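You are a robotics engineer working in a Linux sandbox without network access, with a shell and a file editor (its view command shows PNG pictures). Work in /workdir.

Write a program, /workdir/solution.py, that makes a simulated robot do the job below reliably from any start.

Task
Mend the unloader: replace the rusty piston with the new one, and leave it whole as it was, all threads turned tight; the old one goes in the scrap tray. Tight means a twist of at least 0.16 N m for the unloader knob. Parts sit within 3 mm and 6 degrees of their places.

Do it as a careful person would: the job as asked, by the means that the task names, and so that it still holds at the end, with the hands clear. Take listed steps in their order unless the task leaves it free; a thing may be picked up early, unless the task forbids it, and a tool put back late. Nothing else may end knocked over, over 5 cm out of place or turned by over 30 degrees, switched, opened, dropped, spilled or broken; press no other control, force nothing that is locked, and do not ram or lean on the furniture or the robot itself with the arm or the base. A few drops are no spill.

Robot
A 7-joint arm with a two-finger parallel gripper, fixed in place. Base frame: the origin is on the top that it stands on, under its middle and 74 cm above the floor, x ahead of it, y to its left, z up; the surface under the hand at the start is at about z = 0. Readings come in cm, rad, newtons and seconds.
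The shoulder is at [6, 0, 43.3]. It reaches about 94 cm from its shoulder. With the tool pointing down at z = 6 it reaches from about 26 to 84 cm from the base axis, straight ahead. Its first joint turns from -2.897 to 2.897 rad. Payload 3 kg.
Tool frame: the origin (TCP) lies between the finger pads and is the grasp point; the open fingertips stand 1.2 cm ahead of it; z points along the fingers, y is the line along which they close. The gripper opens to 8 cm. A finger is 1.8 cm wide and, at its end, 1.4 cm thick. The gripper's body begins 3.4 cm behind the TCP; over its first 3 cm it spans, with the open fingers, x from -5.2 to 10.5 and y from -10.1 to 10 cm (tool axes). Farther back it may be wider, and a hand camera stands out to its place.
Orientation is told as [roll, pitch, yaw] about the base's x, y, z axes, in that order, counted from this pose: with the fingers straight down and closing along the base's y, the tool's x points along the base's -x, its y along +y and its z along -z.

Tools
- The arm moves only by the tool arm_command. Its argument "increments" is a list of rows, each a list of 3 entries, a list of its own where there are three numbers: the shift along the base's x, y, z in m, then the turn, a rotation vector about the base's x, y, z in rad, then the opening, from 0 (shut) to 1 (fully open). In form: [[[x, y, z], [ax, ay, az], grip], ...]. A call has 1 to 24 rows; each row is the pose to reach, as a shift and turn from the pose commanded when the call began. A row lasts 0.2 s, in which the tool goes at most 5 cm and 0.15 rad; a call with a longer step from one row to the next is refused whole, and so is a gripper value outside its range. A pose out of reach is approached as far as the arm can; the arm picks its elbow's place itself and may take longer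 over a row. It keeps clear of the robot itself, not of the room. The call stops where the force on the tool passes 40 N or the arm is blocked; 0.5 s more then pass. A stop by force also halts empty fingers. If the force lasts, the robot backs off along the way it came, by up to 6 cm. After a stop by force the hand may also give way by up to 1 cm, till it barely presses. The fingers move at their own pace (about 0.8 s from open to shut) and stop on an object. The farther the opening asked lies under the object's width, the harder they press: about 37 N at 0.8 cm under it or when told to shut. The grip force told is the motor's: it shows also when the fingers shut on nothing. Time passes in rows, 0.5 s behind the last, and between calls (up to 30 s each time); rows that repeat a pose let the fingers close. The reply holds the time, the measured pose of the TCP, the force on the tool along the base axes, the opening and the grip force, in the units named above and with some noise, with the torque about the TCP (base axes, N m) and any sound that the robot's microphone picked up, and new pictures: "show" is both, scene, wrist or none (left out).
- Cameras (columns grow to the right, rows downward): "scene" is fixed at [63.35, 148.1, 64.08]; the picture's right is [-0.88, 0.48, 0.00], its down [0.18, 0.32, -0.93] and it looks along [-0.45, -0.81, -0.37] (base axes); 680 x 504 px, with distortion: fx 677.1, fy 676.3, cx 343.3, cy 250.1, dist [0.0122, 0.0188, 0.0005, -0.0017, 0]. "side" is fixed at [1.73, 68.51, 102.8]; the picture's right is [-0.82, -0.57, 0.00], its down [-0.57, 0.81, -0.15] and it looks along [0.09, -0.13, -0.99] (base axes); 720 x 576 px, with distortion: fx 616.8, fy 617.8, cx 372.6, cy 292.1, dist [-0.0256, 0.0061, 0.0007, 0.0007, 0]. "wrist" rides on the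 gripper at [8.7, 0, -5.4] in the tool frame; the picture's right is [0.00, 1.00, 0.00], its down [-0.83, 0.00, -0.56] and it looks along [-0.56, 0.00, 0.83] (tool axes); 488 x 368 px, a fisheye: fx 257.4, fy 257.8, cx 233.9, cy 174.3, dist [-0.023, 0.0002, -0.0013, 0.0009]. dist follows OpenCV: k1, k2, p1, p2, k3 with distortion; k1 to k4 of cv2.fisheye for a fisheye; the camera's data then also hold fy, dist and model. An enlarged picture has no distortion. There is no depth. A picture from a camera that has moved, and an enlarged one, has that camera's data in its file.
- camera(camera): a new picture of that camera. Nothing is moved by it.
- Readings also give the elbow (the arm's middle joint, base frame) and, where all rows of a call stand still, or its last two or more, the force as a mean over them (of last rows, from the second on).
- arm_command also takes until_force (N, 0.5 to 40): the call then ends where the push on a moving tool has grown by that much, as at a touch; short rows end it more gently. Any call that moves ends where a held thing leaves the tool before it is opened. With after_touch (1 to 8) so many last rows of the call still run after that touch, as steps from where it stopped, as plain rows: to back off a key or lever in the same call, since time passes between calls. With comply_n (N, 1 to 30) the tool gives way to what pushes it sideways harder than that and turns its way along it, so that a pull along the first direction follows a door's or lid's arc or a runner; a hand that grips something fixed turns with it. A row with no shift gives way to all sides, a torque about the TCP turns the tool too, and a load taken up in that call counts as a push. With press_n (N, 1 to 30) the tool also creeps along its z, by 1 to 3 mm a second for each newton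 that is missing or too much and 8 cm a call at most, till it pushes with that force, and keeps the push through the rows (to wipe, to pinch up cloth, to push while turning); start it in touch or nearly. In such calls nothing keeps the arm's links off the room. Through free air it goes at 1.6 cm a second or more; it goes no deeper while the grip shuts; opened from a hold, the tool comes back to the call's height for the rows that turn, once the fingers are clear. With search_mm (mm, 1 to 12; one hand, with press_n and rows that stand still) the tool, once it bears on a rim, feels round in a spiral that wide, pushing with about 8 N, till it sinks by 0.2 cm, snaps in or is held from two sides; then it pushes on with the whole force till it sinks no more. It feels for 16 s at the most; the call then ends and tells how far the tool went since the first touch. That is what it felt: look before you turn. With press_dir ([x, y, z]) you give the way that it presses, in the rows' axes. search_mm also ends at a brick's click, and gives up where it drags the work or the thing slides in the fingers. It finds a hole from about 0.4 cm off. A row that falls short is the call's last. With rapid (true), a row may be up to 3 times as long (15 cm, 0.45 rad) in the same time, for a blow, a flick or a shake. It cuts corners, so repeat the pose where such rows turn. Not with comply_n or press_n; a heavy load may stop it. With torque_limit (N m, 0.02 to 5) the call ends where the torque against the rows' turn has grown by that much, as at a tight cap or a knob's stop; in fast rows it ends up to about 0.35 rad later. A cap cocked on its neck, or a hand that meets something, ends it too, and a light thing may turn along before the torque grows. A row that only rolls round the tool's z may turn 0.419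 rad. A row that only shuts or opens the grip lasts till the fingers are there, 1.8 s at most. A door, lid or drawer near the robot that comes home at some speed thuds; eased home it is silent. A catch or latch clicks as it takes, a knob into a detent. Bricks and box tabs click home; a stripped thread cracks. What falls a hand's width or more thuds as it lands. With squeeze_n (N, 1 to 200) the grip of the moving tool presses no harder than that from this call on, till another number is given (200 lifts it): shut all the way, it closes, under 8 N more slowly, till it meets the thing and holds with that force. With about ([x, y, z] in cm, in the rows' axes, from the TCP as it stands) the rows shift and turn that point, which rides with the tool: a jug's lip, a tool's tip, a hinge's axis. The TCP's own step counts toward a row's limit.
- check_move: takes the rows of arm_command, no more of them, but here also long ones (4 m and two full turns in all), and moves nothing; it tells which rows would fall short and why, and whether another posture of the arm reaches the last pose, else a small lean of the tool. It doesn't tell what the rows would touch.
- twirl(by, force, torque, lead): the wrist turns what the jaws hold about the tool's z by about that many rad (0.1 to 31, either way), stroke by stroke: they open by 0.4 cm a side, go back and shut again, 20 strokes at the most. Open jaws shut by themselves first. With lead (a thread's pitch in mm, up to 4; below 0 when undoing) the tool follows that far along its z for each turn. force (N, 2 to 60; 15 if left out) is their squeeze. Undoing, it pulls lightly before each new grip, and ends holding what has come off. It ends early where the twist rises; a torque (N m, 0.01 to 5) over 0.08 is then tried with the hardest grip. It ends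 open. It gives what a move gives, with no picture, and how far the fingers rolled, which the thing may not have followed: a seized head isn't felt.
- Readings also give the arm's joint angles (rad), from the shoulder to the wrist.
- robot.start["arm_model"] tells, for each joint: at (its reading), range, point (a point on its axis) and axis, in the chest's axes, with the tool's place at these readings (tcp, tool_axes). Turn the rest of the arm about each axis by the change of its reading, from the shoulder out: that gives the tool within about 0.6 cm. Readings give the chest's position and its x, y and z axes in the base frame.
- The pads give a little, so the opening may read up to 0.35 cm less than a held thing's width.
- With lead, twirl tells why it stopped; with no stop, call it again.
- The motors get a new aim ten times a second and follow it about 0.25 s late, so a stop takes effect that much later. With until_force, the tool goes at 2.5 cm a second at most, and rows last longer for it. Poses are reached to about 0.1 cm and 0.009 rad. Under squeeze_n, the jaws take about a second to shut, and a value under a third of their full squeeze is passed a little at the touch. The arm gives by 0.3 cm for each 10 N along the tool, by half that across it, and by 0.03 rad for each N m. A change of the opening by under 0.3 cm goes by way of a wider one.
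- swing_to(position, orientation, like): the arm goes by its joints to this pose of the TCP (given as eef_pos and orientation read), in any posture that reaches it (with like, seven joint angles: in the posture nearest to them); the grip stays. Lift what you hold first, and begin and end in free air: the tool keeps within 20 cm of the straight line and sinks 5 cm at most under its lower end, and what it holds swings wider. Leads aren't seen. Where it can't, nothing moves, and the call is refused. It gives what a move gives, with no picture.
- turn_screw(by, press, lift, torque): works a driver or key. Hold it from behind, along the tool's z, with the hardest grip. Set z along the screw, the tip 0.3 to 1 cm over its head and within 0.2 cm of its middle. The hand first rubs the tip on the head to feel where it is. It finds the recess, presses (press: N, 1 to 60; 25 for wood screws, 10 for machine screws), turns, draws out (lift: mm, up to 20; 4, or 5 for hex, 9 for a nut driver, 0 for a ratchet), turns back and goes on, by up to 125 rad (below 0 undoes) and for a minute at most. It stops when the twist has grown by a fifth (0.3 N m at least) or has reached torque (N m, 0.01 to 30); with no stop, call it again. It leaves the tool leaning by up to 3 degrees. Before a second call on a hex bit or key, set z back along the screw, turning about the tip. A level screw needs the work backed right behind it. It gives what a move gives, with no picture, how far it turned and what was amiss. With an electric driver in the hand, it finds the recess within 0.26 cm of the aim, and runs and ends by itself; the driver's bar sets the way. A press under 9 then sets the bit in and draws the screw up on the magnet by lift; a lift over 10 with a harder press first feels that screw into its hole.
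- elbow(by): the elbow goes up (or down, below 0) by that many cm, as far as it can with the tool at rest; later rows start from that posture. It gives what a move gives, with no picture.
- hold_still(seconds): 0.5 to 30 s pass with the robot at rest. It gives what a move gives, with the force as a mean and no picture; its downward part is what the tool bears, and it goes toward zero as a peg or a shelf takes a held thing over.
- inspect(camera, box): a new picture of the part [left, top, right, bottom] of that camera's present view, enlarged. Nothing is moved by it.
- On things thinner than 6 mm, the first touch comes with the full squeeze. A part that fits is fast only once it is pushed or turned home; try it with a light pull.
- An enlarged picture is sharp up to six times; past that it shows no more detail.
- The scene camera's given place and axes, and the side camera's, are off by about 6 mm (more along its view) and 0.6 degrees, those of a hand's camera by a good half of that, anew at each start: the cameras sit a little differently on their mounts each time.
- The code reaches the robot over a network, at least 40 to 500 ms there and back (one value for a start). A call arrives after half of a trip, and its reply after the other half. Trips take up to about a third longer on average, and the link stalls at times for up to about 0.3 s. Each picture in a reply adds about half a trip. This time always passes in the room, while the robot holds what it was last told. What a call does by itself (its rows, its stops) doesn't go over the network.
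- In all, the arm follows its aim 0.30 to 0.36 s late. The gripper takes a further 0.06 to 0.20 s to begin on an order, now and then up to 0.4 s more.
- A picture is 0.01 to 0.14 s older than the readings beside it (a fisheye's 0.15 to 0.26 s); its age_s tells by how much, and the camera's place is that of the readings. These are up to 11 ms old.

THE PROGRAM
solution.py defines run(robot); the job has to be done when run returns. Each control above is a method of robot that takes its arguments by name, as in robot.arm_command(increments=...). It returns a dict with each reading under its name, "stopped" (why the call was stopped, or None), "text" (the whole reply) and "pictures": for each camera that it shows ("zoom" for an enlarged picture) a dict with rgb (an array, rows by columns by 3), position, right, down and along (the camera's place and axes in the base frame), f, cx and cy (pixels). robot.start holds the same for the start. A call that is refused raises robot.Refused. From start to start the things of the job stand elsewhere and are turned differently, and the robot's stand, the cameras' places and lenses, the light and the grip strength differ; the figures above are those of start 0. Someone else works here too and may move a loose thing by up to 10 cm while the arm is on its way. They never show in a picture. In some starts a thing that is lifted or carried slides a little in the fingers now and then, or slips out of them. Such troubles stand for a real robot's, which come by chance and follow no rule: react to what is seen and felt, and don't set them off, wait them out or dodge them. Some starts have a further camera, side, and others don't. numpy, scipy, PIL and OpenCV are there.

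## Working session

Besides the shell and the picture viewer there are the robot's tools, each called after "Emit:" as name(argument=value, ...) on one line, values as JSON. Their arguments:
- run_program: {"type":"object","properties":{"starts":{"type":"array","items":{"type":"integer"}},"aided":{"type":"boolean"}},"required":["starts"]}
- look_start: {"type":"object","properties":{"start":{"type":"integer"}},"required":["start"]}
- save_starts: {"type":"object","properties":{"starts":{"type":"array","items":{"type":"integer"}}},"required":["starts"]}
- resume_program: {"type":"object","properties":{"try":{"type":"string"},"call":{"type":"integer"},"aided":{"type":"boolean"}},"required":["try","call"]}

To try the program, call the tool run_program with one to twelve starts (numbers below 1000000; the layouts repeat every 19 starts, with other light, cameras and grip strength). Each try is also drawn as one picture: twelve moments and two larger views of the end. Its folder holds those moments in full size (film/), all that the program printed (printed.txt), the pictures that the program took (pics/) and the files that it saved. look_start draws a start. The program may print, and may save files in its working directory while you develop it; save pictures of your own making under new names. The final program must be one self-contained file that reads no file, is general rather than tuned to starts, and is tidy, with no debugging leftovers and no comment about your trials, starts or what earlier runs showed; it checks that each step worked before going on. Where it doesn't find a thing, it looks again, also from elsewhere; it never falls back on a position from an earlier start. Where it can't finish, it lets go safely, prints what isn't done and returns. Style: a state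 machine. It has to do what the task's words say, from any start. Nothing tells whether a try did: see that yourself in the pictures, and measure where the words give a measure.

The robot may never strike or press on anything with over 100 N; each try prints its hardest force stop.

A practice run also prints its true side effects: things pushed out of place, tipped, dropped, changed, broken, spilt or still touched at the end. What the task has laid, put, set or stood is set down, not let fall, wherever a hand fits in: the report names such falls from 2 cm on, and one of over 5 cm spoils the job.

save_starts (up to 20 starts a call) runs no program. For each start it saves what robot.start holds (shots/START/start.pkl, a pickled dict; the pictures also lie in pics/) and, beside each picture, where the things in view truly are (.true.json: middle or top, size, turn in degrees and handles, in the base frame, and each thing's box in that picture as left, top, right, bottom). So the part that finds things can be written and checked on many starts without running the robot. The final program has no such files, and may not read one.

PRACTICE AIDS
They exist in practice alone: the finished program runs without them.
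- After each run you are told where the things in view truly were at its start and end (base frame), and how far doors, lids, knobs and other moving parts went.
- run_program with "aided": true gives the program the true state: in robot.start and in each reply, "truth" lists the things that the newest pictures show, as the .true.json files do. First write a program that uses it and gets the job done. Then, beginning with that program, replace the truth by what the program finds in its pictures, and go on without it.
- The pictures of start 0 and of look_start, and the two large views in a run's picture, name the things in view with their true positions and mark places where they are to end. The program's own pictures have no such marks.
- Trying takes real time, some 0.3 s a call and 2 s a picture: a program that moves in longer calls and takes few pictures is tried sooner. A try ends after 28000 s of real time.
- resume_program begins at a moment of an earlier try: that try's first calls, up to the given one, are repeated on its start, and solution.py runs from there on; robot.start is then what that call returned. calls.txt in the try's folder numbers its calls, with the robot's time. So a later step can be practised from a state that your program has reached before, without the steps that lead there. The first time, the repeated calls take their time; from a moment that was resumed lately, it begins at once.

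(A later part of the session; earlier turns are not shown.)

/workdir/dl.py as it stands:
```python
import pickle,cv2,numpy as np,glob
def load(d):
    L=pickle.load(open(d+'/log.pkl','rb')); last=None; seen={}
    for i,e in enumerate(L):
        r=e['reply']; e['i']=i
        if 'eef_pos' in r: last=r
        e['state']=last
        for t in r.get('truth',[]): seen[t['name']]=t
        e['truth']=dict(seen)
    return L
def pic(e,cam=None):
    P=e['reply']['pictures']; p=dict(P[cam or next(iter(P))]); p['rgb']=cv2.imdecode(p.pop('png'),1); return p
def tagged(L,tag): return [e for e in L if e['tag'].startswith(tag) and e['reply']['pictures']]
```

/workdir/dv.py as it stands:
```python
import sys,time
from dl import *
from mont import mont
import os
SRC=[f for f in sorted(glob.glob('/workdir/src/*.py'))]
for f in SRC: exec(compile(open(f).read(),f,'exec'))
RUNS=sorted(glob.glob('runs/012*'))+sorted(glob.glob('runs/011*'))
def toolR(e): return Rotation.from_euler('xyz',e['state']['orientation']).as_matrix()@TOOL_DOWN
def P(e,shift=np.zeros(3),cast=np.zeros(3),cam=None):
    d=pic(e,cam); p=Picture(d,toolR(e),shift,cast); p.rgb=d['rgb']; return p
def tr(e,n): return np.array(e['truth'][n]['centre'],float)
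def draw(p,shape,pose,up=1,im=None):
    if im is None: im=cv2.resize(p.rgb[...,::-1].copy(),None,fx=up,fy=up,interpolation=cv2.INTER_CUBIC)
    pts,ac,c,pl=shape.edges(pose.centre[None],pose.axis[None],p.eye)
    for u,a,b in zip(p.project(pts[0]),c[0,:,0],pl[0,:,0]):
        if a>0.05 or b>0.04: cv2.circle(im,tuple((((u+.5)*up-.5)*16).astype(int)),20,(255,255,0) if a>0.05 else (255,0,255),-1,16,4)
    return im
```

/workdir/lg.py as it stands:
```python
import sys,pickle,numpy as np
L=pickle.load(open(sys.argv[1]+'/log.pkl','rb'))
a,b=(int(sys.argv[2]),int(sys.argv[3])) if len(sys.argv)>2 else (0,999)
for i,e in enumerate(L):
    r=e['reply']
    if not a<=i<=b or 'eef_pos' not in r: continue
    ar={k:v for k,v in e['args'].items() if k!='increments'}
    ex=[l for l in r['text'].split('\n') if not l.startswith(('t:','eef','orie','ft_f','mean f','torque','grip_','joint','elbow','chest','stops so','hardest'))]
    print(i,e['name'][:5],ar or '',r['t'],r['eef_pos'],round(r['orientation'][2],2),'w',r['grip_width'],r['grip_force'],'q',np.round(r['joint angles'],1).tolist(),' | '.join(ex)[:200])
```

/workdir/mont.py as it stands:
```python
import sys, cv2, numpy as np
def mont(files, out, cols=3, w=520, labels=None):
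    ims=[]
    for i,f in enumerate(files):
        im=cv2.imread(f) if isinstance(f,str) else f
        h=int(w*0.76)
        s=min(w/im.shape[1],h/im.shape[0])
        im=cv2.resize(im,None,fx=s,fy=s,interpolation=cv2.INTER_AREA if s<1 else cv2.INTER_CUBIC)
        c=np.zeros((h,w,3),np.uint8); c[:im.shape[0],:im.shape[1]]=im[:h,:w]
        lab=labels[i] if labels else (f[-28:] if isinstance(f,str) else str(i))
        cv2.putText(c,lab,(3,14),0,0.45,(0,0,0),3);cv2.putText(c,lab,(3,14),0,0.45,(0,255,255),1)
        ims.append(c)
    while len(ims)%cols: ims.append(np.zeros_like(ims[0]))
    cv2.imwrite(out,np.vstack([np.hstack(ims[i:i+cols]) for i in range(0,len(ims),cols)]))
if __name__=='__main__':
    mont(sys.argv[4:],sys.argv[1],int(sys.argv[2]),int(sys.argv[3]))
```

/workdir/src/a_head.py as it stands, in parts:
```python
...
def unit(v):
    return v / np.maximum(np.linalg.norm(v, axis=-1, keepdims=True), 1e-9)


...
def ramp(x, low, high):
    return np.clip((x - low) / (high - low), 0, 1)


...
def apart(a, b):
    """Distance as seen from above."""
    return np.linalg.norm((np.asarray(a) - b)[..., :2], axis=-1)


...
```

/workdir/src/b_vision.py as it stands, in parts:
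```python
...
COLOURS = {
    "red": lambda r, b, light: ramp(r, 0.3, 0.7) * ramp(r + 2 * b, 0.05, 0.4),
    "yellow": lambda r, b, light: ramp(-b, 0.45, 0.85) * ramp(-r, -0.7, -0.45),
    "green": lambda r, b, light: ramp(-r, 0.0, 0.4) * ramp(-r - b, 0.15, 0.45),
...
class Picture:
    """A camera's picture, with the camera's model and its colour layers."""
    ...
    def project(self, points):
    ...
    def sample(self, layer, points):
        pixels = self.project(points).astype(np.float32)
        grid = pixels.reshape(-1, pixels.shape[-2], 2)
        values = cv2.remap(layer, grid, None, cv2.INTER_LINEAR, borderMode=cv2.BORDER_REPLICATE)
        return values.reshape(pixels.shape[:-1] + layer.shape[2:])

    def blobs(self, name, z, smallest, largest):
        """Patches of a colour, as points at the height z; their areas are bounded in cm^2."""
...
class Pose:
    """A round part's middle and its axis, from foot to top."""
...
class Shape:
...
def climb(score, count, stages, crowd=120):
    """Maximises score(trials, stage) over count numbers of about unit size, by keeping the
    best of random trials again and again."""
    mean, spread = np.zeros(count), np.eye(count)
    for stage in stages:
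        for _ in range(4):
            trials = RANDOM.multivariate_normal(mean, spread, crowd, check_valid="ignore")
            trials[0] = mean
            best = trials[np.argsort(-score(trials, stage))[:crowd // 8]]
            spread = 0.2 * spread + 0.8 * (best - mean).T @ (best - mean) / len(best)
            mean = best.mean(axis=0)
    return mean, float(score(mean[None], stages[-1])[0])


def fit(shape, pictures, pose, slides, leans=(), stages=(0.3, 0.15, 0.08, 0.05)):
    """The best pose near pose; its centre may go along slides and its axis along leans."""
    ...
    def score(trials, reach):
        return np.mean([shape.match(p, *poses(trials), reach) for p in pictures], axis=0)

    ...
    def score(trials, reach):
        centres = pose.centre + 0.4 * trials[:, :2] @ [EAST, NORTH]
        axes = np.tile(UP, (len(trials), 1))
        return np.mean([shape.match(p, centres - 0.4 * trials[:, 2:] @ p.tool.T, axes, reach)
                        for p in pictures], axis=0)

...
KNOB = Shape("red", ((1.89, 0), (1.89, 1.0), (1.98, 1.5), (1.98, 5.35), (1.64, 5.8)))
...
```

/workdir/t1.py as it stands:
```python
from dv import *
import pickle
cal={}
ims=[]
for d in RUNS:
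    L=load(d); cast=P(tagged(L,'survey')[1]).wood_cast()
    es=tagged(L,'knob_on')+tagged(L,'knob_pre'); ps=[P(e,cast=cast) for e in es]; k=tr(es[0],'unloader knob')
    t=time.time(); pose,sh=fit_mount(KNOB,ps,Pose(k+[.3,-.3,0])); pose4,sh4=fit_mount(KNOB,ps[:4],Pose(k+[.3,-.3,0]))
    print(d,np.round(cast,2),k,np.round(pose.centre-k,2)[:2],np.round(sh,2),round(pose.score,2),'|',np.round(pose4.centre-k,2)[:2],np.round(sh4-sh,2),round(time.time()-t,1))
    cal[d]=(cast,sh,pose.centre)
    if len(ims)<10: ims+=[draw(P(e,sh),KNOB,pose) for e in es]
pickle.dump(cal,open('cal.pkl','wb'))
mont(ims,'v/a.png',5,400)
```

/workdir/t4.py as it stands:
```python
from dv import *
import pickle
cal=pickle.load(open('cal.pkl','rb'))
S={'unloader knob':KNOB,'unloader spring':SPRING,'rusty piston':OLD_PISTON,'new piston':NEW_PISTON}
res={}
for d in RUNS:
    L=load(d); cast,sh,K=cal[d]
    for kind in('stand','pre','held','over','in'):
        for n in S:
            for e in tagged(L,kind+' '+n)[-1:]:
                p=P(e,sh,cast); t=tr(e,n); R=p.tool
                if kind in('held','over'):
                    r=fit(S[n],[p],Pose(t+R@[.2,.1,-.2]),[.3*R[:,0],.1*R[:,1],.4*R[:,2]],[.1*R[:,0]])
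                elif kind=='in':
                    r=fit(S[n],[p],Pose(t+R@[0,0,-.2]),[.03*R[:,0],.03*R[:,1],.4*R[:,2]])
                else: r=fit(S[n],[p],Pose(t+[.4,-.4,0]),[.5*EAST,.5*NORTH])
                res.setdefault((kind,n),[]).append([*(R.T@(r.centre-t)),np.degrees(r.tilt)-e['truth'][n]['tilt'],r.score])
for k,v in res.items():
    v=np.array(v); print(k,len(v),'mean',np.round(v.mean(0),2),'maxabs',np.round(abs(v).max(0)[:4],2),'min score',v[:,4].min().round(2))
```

View /workdir/v/a.png

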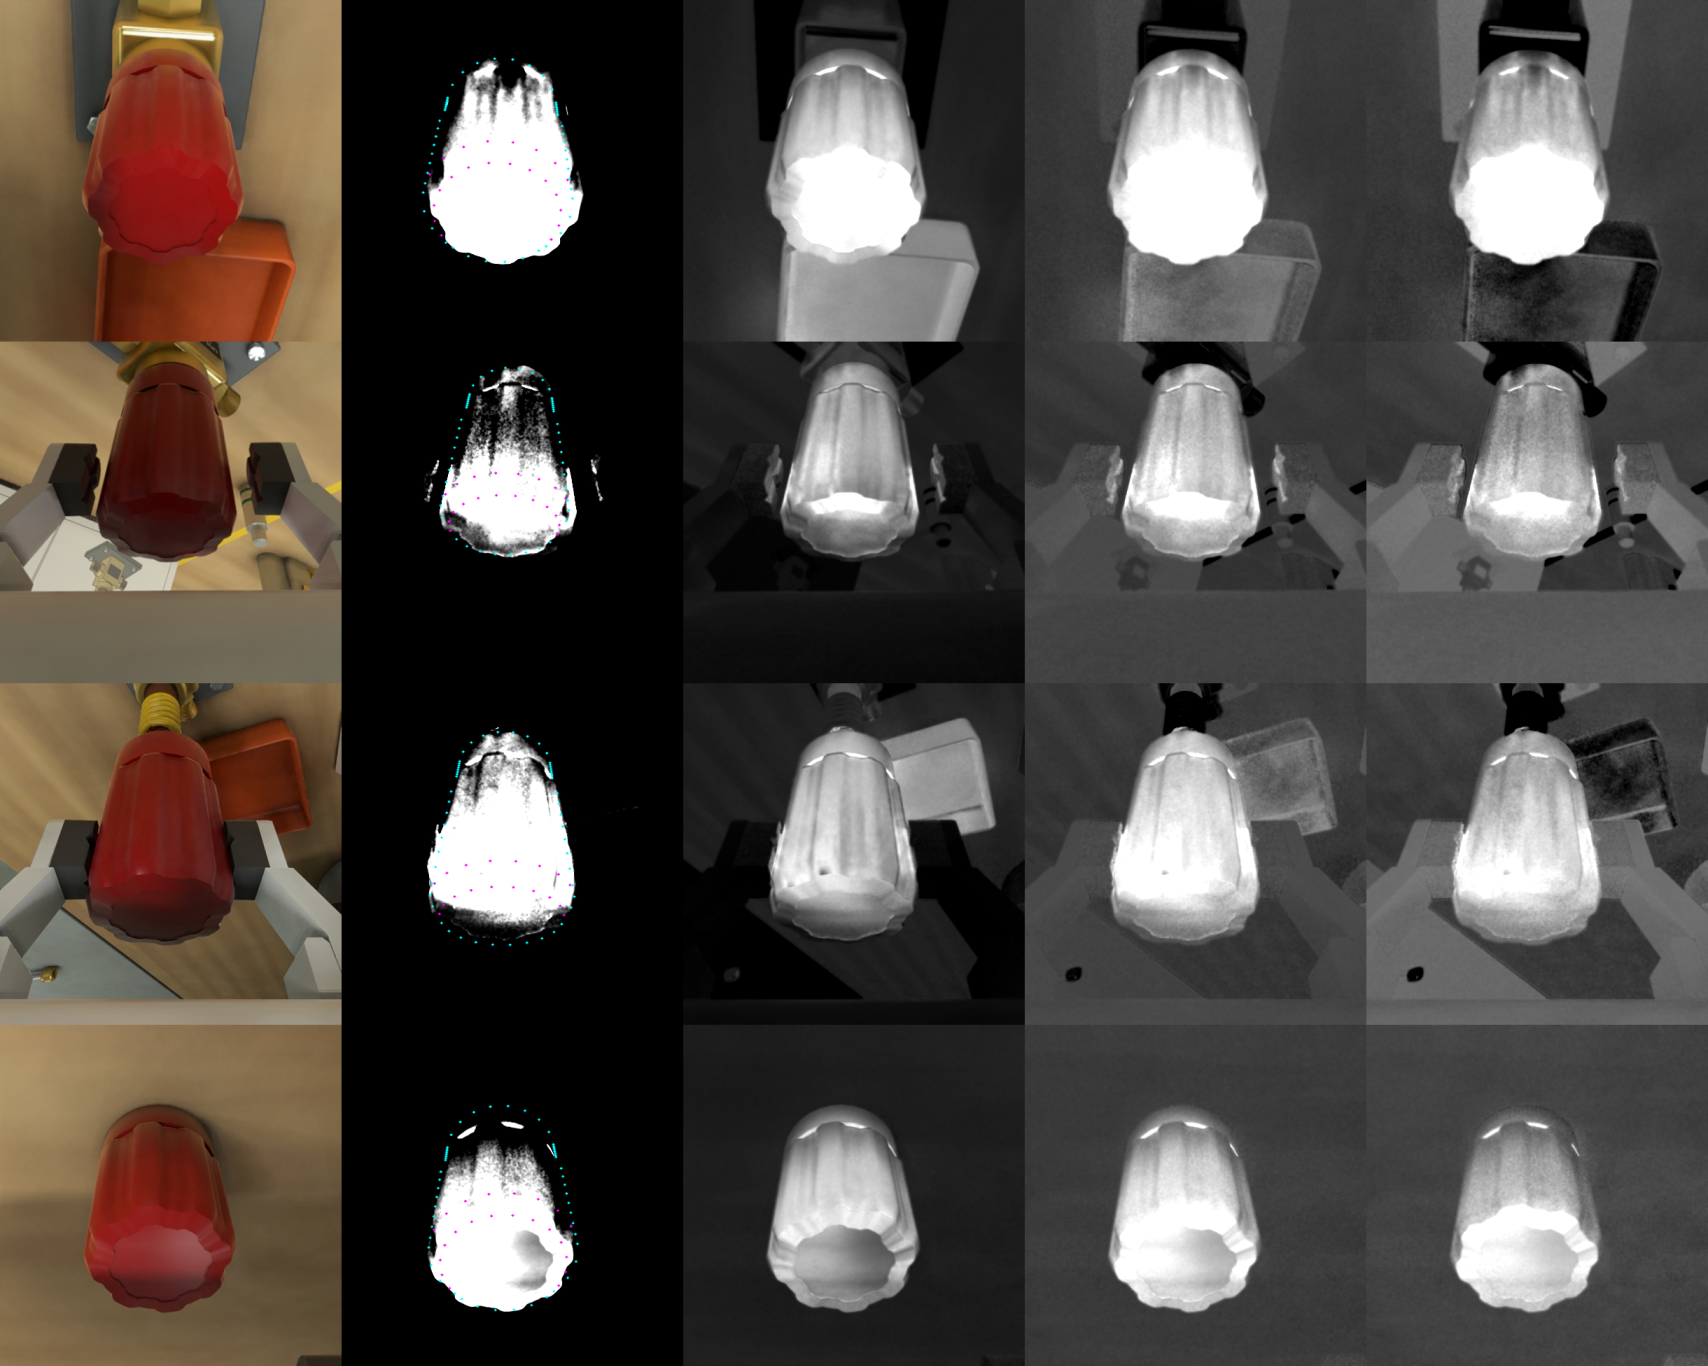

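```bash
cd /workdir; python - <<'E'
s=open('src/b_vision.py').read()
s=s.replace('''    "red": lambda r, b, light: ramp(r, 0.3, 0.7) * ramp(r + 2 * b, 0.05, 0.4),
''','''    "deep red": lambda r, b, light: ramp(r, 0.3, 0.7) * ramp(r + 2 * b, 0.05, 0.4),
    "red": lambda r, b, light: (ramp(r, 0.1, 0.3) * ramp(r + b, -0.08, 0.17)
                                * ramp(r + 2 * b, -0.7, -0.35)),
''')
s=s.replace("best = trials[np.argsort(-score(trials, stage))[:crowd // 8]]","merit = score(trials, stage) - 0.004 * np.sum(trials ** 2, axis=1)\n            best = trials[np.argsort(-merit)[:crowd // 8]]")
s=s.replace("for _ in range(4):","for _ in range(5):").replace("spread = 0.2 * spread + 0.8 * (best","spread = 0.3 * spread + 0.8 * (best")
open('src/b_vision.py','w').write(s)
E
python t3.py | tail -2;  python t1.py | cut -c1-200; python t4.py
```

```text
{'pc': 0.19, 'ps': 3.8, 'pr': 0.59, 'pt': 4.9, 'ptr': 0.49, 'k0': 1.9, 'kr': 2.0, 'k2': 5.33, 'k3': 1.67, 's0': 0.87, 'sr': 1.0, 's1': 0.12, 'g0': 0.66, 'g1': 1.67, 'gw': 0.12}
[[-0.33, 0.25, 0.11], [0.37, 0.15, -0.68], [0.26, 0.17, -0.36], [0.21, 0.3, -0.01], [-0.14, 0.27, 0.14], [0.06, -0.14, -0.11], [0.01, 0.26, 0.19]]
runs/012_start21 [ 0.01  0.   -0.01] [ 16.  -45.    9.7] [-0.03 -0.06] [0.13 0.28 0.1 ] 0.58 | [-0.03 -0.06] [-0.02 -0.    0.04] 0.9
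runs/012_start22 [-0.    0.    0.01] [ 11.  -45.    9.7] [-0.05  0.01] [-0.33  0.3  -0.63] 0.56 | [-0.06  0.02] [-0.01  0.01  0.04] 0.9
runs/012_start23 [0.   0.   0.04] [41.7 50.2  9.7] [ 0.08 -0.06] [0.15 0.15 0.23] 0.57 | [ 0.09 -0.06] [-0.02 -0.    0.06] 0.9
runs/012_start24 [-0.01  0.   -0.01] [ 57.3 -20.5   9.7] [-0.05 -0.02] [ 0.39  0.16 -0.28] 0.59 | [-0.06 -0.01] [-0.04  0.    0.07] 0.9
runs/012_start26 [-0.01  0.   -0.01] [41.7 50.2  9.7] [0.05 0.05] [-0.33 -0.11  0.56] 0.58 | [0.05 0.06] [-0.01 -0.    0.02] 0.9
runs/012_start27 [-0.05  0.    0.03] [60.  11.   9.7] [0.05 0.03] [-0.22  0.25  0.18] 0.57 | [0.06 0.04] [-0.02 -0.01  0.04] 0.9
runs/012_start28 [-0.02  0.    0.01] [60.  11.   9.7] [ 0.02 -0.02] [-0.   -0.15 -0.04] 0.58 | [ 0.03 -0.02] [-0.02 -0.    0.06] 0.8
runs/012_start29 [-0.01  0.    0.04] [ 53.7 -16.9   9.7] [ 0.02 -0.12] [-0.44  0.    0.77] 0.55 | [ 0.03 -0.12] [-0.03 -0.01  0.03] 1.0
runs/012_start30 [-0.02  0.    0.05] [60.  21.   9.7] [-0.    0.05] [-0.04 -0.06  0.2 ] 0.57 | [0.   0.05] [-0.01 -0.01  0.02] 0.9
runs/012_start31 [-0.01  0.    0.02] [40.  16.   9.7] [-0.   -0.04] [-0.46  0.28  0.36] 0.57 | [ 0.   -0.04] [-0.   -0.    0.02] 1.0
runs/012_start32 [ 0.01  0.   -0.01] [ 26.  -50.    9.7] [-0.02 -0.06] [-0.03 -0.22 -0.24] 0.56 | [-0.01 -0.06] [-0.02 -0.01  0.03] 0.9
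runs/012_start33 [ 0.04  0.   -0.01] [ 46.7 -24.    9.7] [-0.02 -0.07] [-0.06  0.25  0.29] 0.57 | [-0.01 -0.07] [-0.02 -0.    0.03] 0.9
runs/011_start0 [-0.03  0.    0.02] [13.5 50.2  9.7] [ 0.03 -0.07] [-0.3   0.23  0.12] 0.57 | [ 0.03 -0.06] [-0.02 -0.01  0.04] 0.9
runs/011_start1 [-0.01  0.    0.04] [50.  26.   9.7] [ 0.08 -0.03] [ 0.25  0.07 -0.51] 0.59 | [ 0.08 -0.03] [-0.01 -0.    0.02] 0.9
runs/011_start12 [-0.03  0.    0.04] [40.  16.   9.7] [-0.01 -0.05] [-0.44  0.32  0.15] 0.56 | [-0.01 -0.05] [-0.03  0.    0.08] 0.9
runs/011_start6 [ 0.03  0.   -0.02] [ 53.7 -16.9   9.7] [ 0.06 -0.1 ] [ 0.28  0.15 -0.34] 0.57 | [ 0.05 -0.1 ] [-0.03 -0.    0.06] 0.9
('stand', 'unloader knob') 8 mean [ 0.02 -0.01  0.    0.    0.54] maxabs [0.12 0.12 0.   0.  ] min score 0.46
('stand', 'unloader spring') 9 mean [ 0.02 -0.01 -0.    0.    0.8 ] maxabs [0.1  0.13 0.   0.  ] min score 0.79
('stand', 'rusty piston') 8 mean [-0.07 -0.02 -0.    0.    0.58] maxabs [0.15 0.08 0.   0.  ] min score 0.57
('stand', 'new piston') 10 mean [-0.02 -0.01 -0.    0.    0.6 ] maxabs [0.1  0.07 0.   0.  ] min score 0.56
('pre', 'unloader knob') 8 mean [0.03 0.   0.   0.   0.55] maxabs [0.12 0.09 0.   0.  ] min score 0.52
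('pre', 'unloader spring') 9 mean [ 0.06 -0.02  0.    0.    0.69] maxabs [0.2  0.11 0.   0.  ] min score 0.65
('pre', 'new piston') 9 mean [ 0.01 -0.01  0.    0.    0.66] maxabs [0.1  0.07 0.   0.  ] min score 0.64
('held', 'unloader knob') 16 mean [0.17 0.01 0.13 6.32 0.6 ] maxabs [ 0.31  0.12  0.26 11.37] min score 0.48
('held', 'unloader spring') 12 mean [-0.15 -0.01  0.16  1.37  0.64] maxabs [0.28 0.07 0.32 2.76] min score 0.61
('held', 'rusty piston') 12 mean [-0.09 -0.04  0.07  0.14  0.58] maxabs [0.25 0.12 0.14 1.04] min score 0.5
('held', 'new piston') 9 mean [-0.   -0.02  0.03 -0.06  0.73] maxabs [0.24 0.08 0.17 1.15] min score 0.7
('over', 'unloader knob') 8 mean [ 0.06 -0.03  0.11  4.2   0.58] maxabs [0.24 0.08 0.29 8.7 ] min score 0.51
('over', 'unloader spring') 8 mean [-0.08 -0.02  0.12  1.56  0.58] maxabs [0.28 0.06 0.29 2.68] min score 0.53
('over', 'new piston') 9 mean [-0.04 -0.02  0.06  0.08  0.69] maxabs [0.14 0.1  0.11 0.79] min score 0.66
('in', 'unloader knob') 8 mean [ 0.02 -0.03  0.04  0.    0.66] maxabs [0.07 0.12 0.08 0.  ] min score 0.63
('in', 'unloader spring') 8 mean [-0.01 -0.02  0.03  0.    0.79] maxabs [0.03 0.07 0.12 0.  ] min score 0.78
('in', 'new piston') 9 mean [ 0.01 -0.02  0.05  0.    0.2 ] maxabs [0.03 0.07 0.11 0.  ] min score 0.19
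```

```bash
cd /workdir; sed -i 's/KNOB = Shape("red", .*/KNOB = Shape("red", ((1.9, 0), (1.9, 1.0), (2.0, 1.5), (2.0, 5.35), (1.67, 5.8)))/' src/b_vision.py; python t1.py >/dev/null; cat > t6.py <<'E'
from dv import *
import pickle,json
ims=[]
for s in range(19):
    st=pickle.load(open(f'shots/{s}/start.pkl','rb'))
    T={}
    for f in glob.glob(f'shots/{s}/pics/*.true.json')+glob.glob(f'shots/{s}/*.true.json'):
        j=json.load(open(f)); j=j if isinstance(j,list) else j.get('things',j)
        for t in j: T[t['name']]=t
    k=np.array(T['unloader knob']['centre']); out='%2d hand %s K %s'%(s,np.round(st['eef_pos']),k[:2])
    for cam in('wrist','scene','side'):
        p=Picture(st['pictures'][cam]); c=[]
        for b in p.blobs('deep red',9.7,5,45):
            r=fit(KNOB,[p],Pose(b),[1.5*EAST,1.5*NORTH],stages=(.6,.4)); c.append((round(r.score,2),round(float(apart(r.centre,k)),1)))
        out+=' | %s %s'%(cam,sorted(c)[::-1][:3])
    print(out); ims.append(st['pictures']['scene']['rgb'][...,::-1].copy())
mont(ims,'v/a.png',5,400)
E
python t6.py
```

```text
 0 hand [22. 43. 33.] K [13.5 50.2] | wrist [(0.81, 0.4), (0.48, 30.5), (0.46, 32.0)] | scene [(0.7, 1.6), (0.41, 61.4), (0.4, 29.9)] | side [(0.78, 0.3), (0.53, 28.8)]
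 1 hand [36. 38. 32.] K [50. 26.] | wrist [(0.83, 0.1), (0.5, 30.0)] | scene [(0.87, 2.5), (0.4, 26.4), (0.3, 34.8)] | side [(0.84, 0.8), (0.47, 35.3), (0.46, 29.6)]
 2 hand [ 21. -52.  34.] K [ 16. -45.] | wrist [(0.85, 0.2), (0.32, 50.2)] | scene [(0.87, 2.5), (0.33, 19.7), (0.27, 22.8)] | side []
 3 hand [ 32. -27.  39.] K [ 11. -45.] | wrist [(0.29, 65.0)] | scene [(0.9, 0.5), (0.43, 26.3), (0.29, 23.7)] | side [(0.87, 0.7), (0.51, 26.3), (0.47, 26.0)]
 4 hand [25. 48. 36.] K [41.7 50.2] | wrist [(0.81, 0.3), (0.5, 21.7), (0.49, 27.7)] | scene [(0.82, 3.0), (0.4, 28.8), (0.35, 19.8)] | side [(0.83, 1.1), (0.47, 24.6), (0.47, 19.4)]
 5 hand [ 32. -40.  39.] K [ 57.3 -20.5] | wrist [(0.83, 0.8), (0.29, 49.9)] | scene [(0.86, 1.0), (0.42, 23.8), (0.31, 27.3)] | side [(0.79, 0.6), (0.54, 28.9), (0.54, 23.3)]
 6 hand [45. 10. 33.] K [ 53.7 -16.9] | wrist [(0.85, 0.6), (0.32, 58.5)] | scene [(0.86, 0.4), (0.42, 29.1), (0.32, 21.3)] | side [(0.79, 0.4), (0.56, 28.9), (0.52, 20.1)]
 7 hand [52.  9. 35.] K [41.7 50.2] | wrist [(0.72, 0.5), (0.43, 32.0), (0.34, 30.6)] | scene [(0.86, 2.8), (0.41, 24.3), (0.34, 29.3)] | side [(0.82, 1.5), (0.46, 30.3), (0.46, 30.3)]
 8 hand [32. 41. 36.] K [60. 11.] | wrist [(0.7, 0.2), (0.27, 64.8)] | scene [(0.87, 0.7), (0.37, 33.4), (0.29, 31.5)] | side [(0.79, 1.7), (0.55, 38.7), (0.5, 31.8)]
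 9 hand [47. -8. 35.] K [60. 11.] | wrist [(0.87, 0.8), (0.46, 37.1), (0.43, 31.5)] | scene [(0.83, 1.6), (0.42, 37.7), (0.35, 31.8)] | side [(0.79, 0.1), (0.51, 32.0), (0.45, 35.7)]
10 hand [ 34. -43.  33.] K [ 53.7 -16.9] | wrist [(0.82, 0.6)] | scene [(0.87, 2.3), (0.4, 21.2), (0.36, 30.1)] | side [(0.81, 0.6), (0.51, 25.1), (0.5, 25.1)]
11 hand [47. 13. 40.] K [60. 21.] | wrist [(0.87, 0.2), (0.49, 31.7), (0.38, 31.1)] | scene [(0.86, 2.0), (0.39, 29.3), (0.3, 32.8)] | side [(0.83, 0.7), (0.5, 28.8), (0.48, 29.9)]
12 hand [50. 17. 32.] K [40. 16.] | wrist [(0.5, 24.4)] | scene [(0.85, 1.0), (0.35, 24.3), (0.32, 9.8)] | side [(0.49, 22.3), (0.41, 23.1)]
13 hand [ 44. -20.  37.] K [ 26. -50.] | wrist [(0.62, 0.4), (0.31, 61.0)] | scene [(0.83, 3.5), (0.41, 22.9), (0.32, 31.5)] | side [(0.85, 0.4), (0.5, 26.8), (0.46, 28.4)]
14 hand [ 45. -31.  36.] K [ 46.7 -24. ] | wrist [(0.83, 0.3), (0.58, 16.0)] | scene [(0.85, 3.5), (0.4, 19.8), (0.34, 12.3)] | side [(0.86, 0.2), (0.53, 16.7), (0.53, 16.1)]
15 hand [ 33. -39.  31.] K [ 43.1 -27.6] | wrist [(0.86, 0.1), (0.44, 24.6)] | scene [(0.87, 1.0), (0.42, 21.5), (0.36, 26.3)] | side [(0.82, 0.7)]
16 hand [ 26. -34.  37.] K [ 43.1 -20.5] | wrist [(0.86, 0.5), (0.25, 57.4)] | scene [(0.84, 1.9), (0.28, 25.5)] | side [(0.85, 0.8), (0.55, 32.3), (0.48, 24.1)]
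17 hand [47.  0. 30.] K [ 57.3 -20.5] | wrist [(0.63, 0.3), (0.38, 24.9), (0.32, 56.8)] | scene [(0.82, 2.1), (0.42, 22.3), (0.26, 22.0)] | side [(0.85, 0.7), (0.54, 23.3), (0.51, 24.1)]
18 hand [26. 34. 31.] K [48.8 43.1] | wrist [(0.87, 0.6), (0.44, 26.5), (0.36, 24.4)] | scene [(0.84, 3.5), (0.4, 25.3), (0.32, 24.8)] | side [(0.85, 0.5), (0.55, 25.1), (0.48, 25.0)]
```

View /workdir/v/a.png

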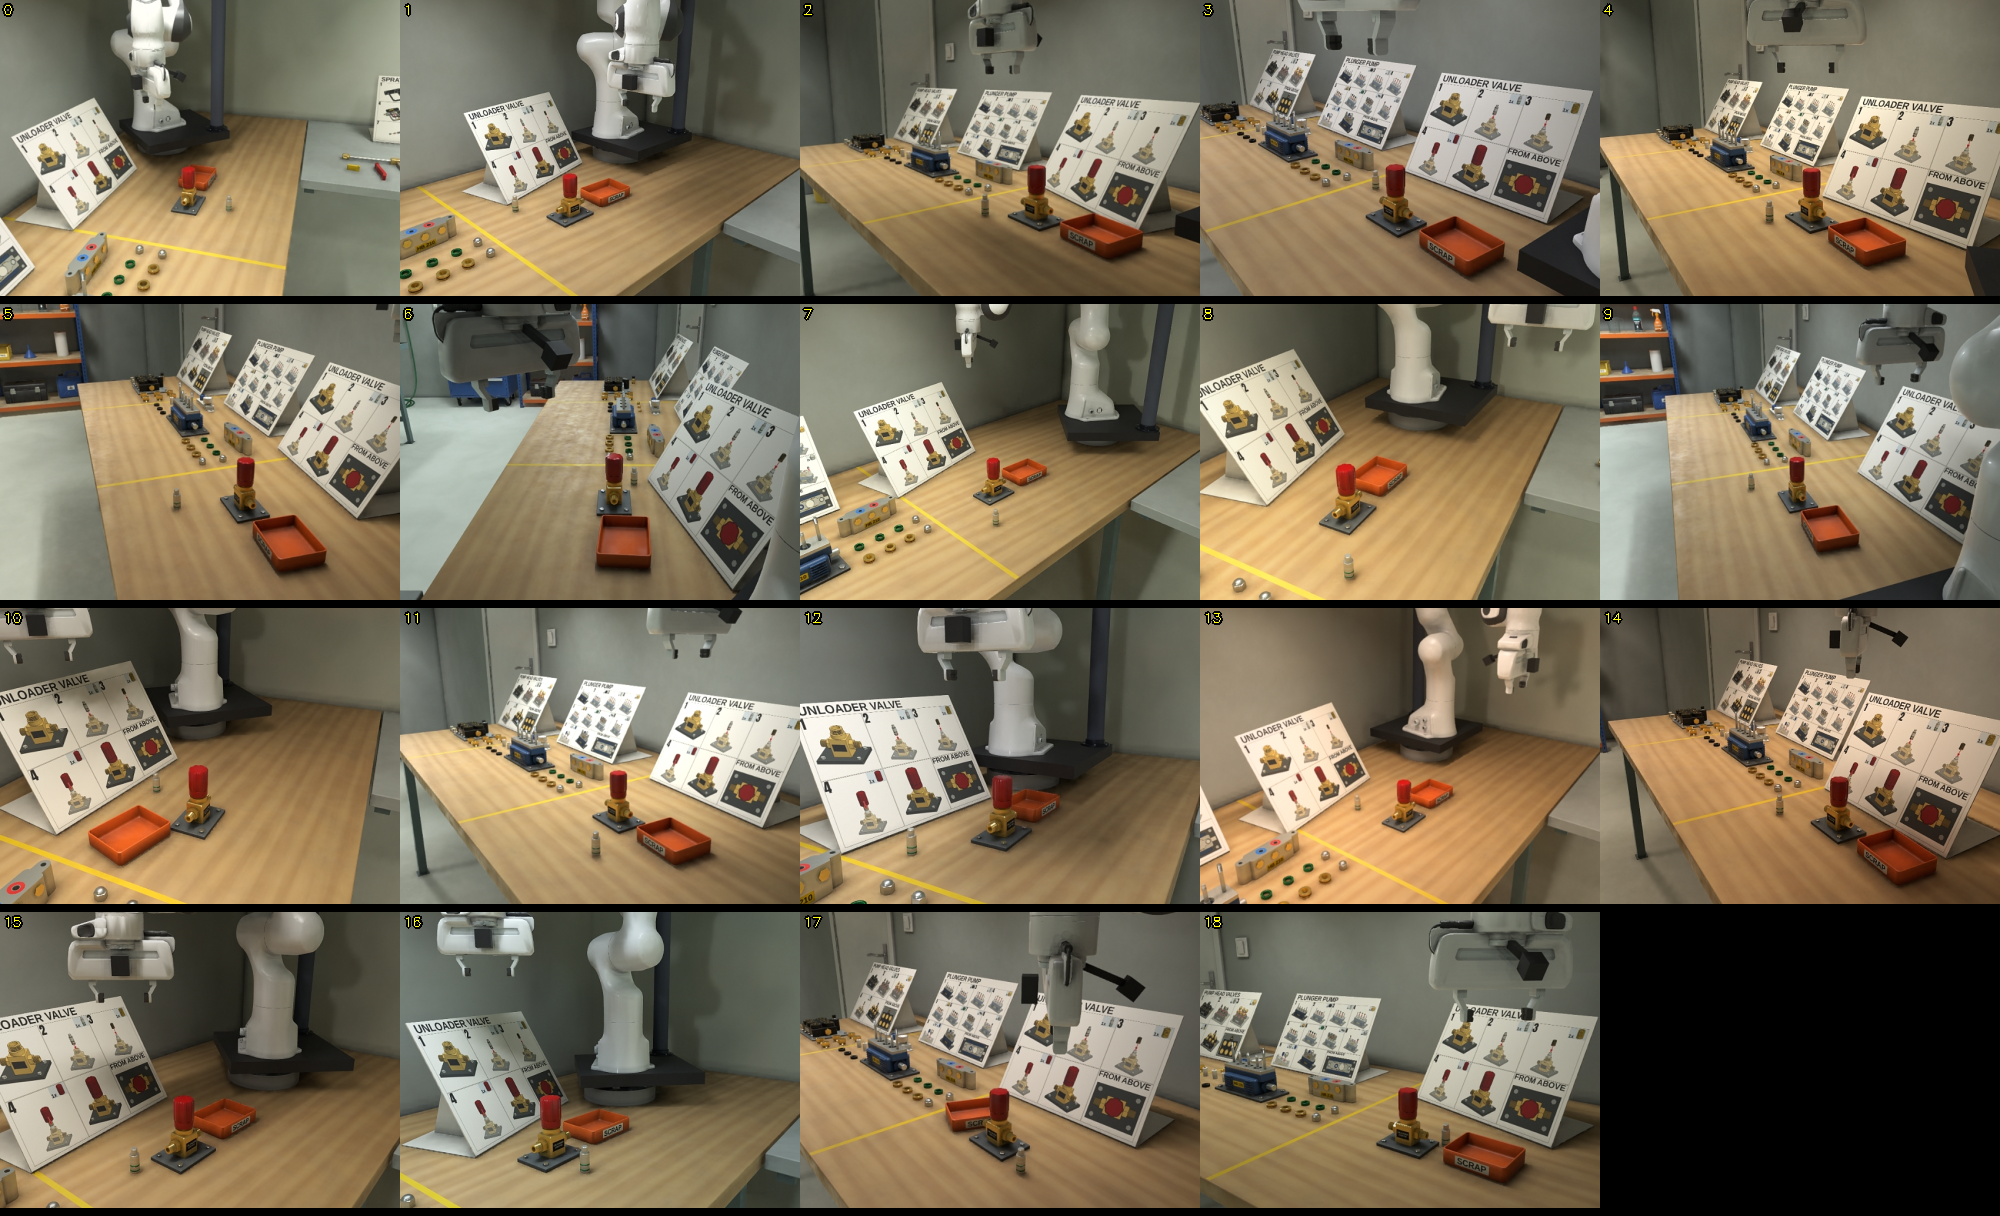

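```bash
cd /workdir; cat > t7.py <<'E'
from dv import *
import pickle
ims=[]
def ortho(p,o,ex,ey,n,res):
    g=np.arange(-n,n,res); X,Y=np.meshgrid(g,-g); pts=o+X[...,None]*ex+Y[...,None]*ey
    im=p.sample(p.rgb,pts)[...,::-1].copy(); im=(255*(im/255.)**.6).astype(np.uint8)
    st=2 if n<15 else 10
    for k in range(-int(n)//st*st,int(n)+1,st):
        u=int((k+n)/res); c=(0,0,255) if k==0 else (255,255,0)
        ov=im.copy(); cv2.line(ov,(u,0),(u,999),c,1); v=int((n-k)/res); cv2.line(ov,(0,v),(999,v),c,1); im=cv2.addWeighted(im,.65,ov,.35,0)
    return im
for s,ax in((17,0),(14,0),(12,1)):
    st=pickle.load(open(f'shots/{s}/start.pkl','rb')); p=Picture(st['pictures']['scene']); p.rgb=st['pictures']['scene']['rgb']
    R=Rotation.from_euler('xyz',st['orientation']).as_matrix()@TOOL_DOWN; t=np.array(st['eef_pos']); print(np.round(R.T@unit(p.eye-t),2))
    ims.append(ortho(p,t+(0 if ax==0 else -4*R[:,0]),R[:,ax],UP,14,.045))
L=load('runs/012_start31'); es=tagged(L,'survey')
for e in (es[0],es[3],es[2]):
    p=P(e); ims.append(ortho(p,np.array([0,0,10.]),EAST,NORTH,35,.1125))
ims=[i[:620,:620] for i in ims]
cv2.imwrite('v/a.png',np.vstack([np.hstack(ims[:3]),np.hstack(ims[3:])]))
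E
python t7.py
```

```text
[-0.07  0.96 -0.26]
[ 0.12  0.99 -0.11]
[-0.83  0.56 -0.01]
```

View /workdir/v/a.png

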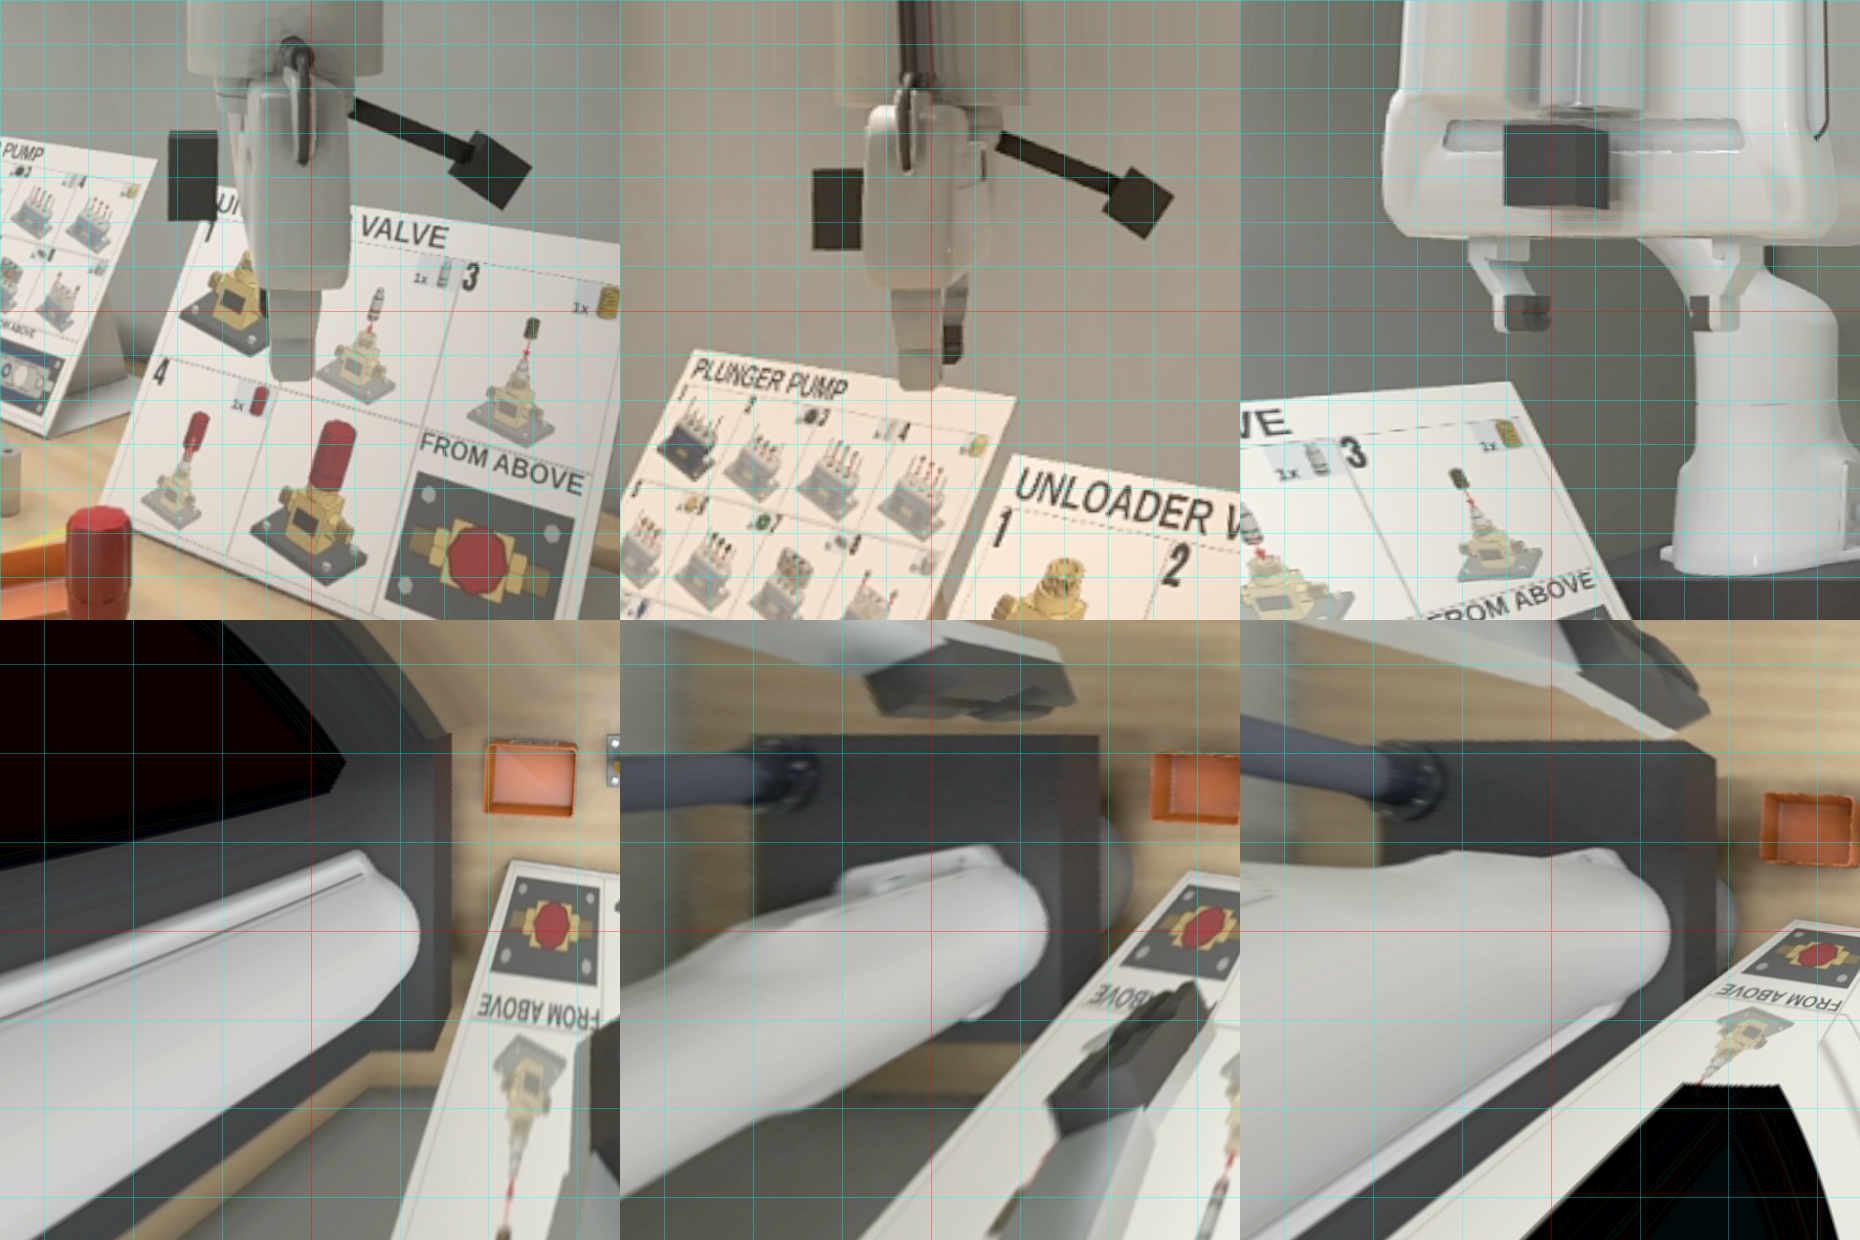

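```bash
cd /workdir; cat > t8.py <<'E'
from dv import *
ims=[]
for d,n in(('runs/012_start31','unloader knob'),('runs/012_start27','unloader spring')):
    L=load(d); es=[e for e in L if e['reply']['pictures']][-2:]
    for e in es:
        p=P(e); print(e['i'],e['state']['t'],e['state']['eef_pos'],e['truth'][n]); u=p.project(tr(e,n)).astype(int)
        ims.append(p.rgb[...,::-1].copy())
    ims.append(cv2.getRectSubPix(p.rgb[...,::-1].copy(),(130,100),tuple(map(float,u))))
mont(ims,'v/a.png',3,560)
E
python t8.py; python lg.py runs/012_start27 150 170 | cut -c1-260;  python lg.py runs/012_start31 88 100 | cut -c1-260
```

```text
97 161.7 [50.07, 29.19, 18.03] {'name': 'unloader knob', 'centre': [48.9, 32.7, 2.1], 'size': [4.1, 4.1, 5.8], 'yaw': -162.0, 'tilt': 90, 'foot_top_z': [-0.7, 4.8]}
99 166.0 [50.02, 29.17, 18.04] {'name': 'unloader knob', 'centre': [48.9, 32.7, 2.1], 'size': [4.1, 4.1, 5.8], 'yaw': -162.0, 'tilt': 90, 'foot_top_z': [-0.7, 4.8]}
157 218.0 [54.91, 24.03, 15.0] {'name': 'unloader spring', 'centre': [58.7, 24.9, 1.0], 'size': [2.1, 2.1, 2.8], 'yaw': 102.0, 'tilt': 90, 'foot_top_z': [-0.2, 2.3]}
159 221.7 [54.91, 24.03, 15.0] {'name': 'unloader spring', 'centre': [58.7, 24.9, 1.0], 'size': [2.1, 2.1, 2.8], 'yaw': 102.0, 'tilt': 90, 'foot_top_z': [-0.2, 2.3]}
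150 arm_c  208.4 [54.79, 23.94, 17.99] 1.57 w 4.01 0.0 q [0.3, 0.4, 0.1, 2.2, -0.1, 0.5, -1.0] 
151 arm_c  210.2 [54.87, 24.08, 7.74] 1.56 w 4.01 0.1 q [0.4, 0.7, 0.1, 2.2, -0.1, 0.3, -1.0] 
153 arm_c  212.3 [54.78, 23.86, 1.88] 1.56 w 4.01 0.0 q [0.4, 0.8, 0.0, 2.1, -0.1, 0.2, -1.0] 
155 arm_c {'squeeze_n': 15} 214.6 [54.78, 23.86, 1.88] 1.56 w 2.06 13.8 q [0.4, 0.8, 0.0, 2.1, -0.1, 0.2, -1.0] 
156 arm_c  218.0 [54.91, 24.03, 15.0] 1.56 w 0.01 25.4 q [0.4, 0.5, 0.1, 2.2, -0.1, 0.4, -1.0] heard: thud | stopped in row 11: the held thing left the tool; the commanded pose is now the measured one
158 hold_ {'seconds': 3} 221.7 [54.91, 24.03, 15.0] 1.56 w 0.01 26.3 q [0.4, 0.5, 0.1, 2.2, -0.1, 0.4, -1.0] 
88 arm_c  149.5 [40.02, 15.93, 11.88] 2.19 w 4.01 21.4 q [2.3, -0.8, -2.1, 2.6, -1.5, 0.6, -0.7] 
89 arm_c  150.9 [40.07, 15.93, 11.89] 2.95 w 4.01 21.5 q [2.2, -0.8, -2.1, 2.6, -1.5, 0.7, -1.5] 
90 arm_c {'until_force': 5} 152.7 [40.09, 16.02, 12.83] 2.95 w 4.01 21.9 q [2.2, -0.8, -2.1, 2.6, -1.4, 0.7, -1.5] 
91 arm_c  154.8 [40.12, 15.9, 18.31] 2.95 w 4.01 21.7 q [2.0, -0.7, -1.8, 2.7, -1.2, 0.7, -1.7] 
93 arm_c  158.8 [50.03, 29.12, 18.02] 1.57 w 4.01 21.8 q [2.7, -0.7, -2.1, 2.2, -1.0, 0.8, -0.3] 
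94 elbow {'by': 15} 160.2 [50.04, 29.14, 18.03] 1.57 w 3.73 0.0 q [2.8, -0.6, -2.3, 2.2, -0.8, 0.7, -0.4] out of reach, approached as far as the arm can: row 1
96 arm_c  161.7 [50.07, 29.19, 18.03] 1.57 w 0.0 9.1 q [2.8, -0.6, -2.3, 2.2, -0.8, 0.7, -0.4] stopped in row 1: the held thing left the tool; the commanded pose is now the measured one
98 hold_ {'seconds': 3} 166.0 [50.02, 29.17, 18.04] 1.57 w 0.0 9.6 q [2.8, -0.6, -2.3, 2.2, -0.8, 0.7, -0.4] 
```

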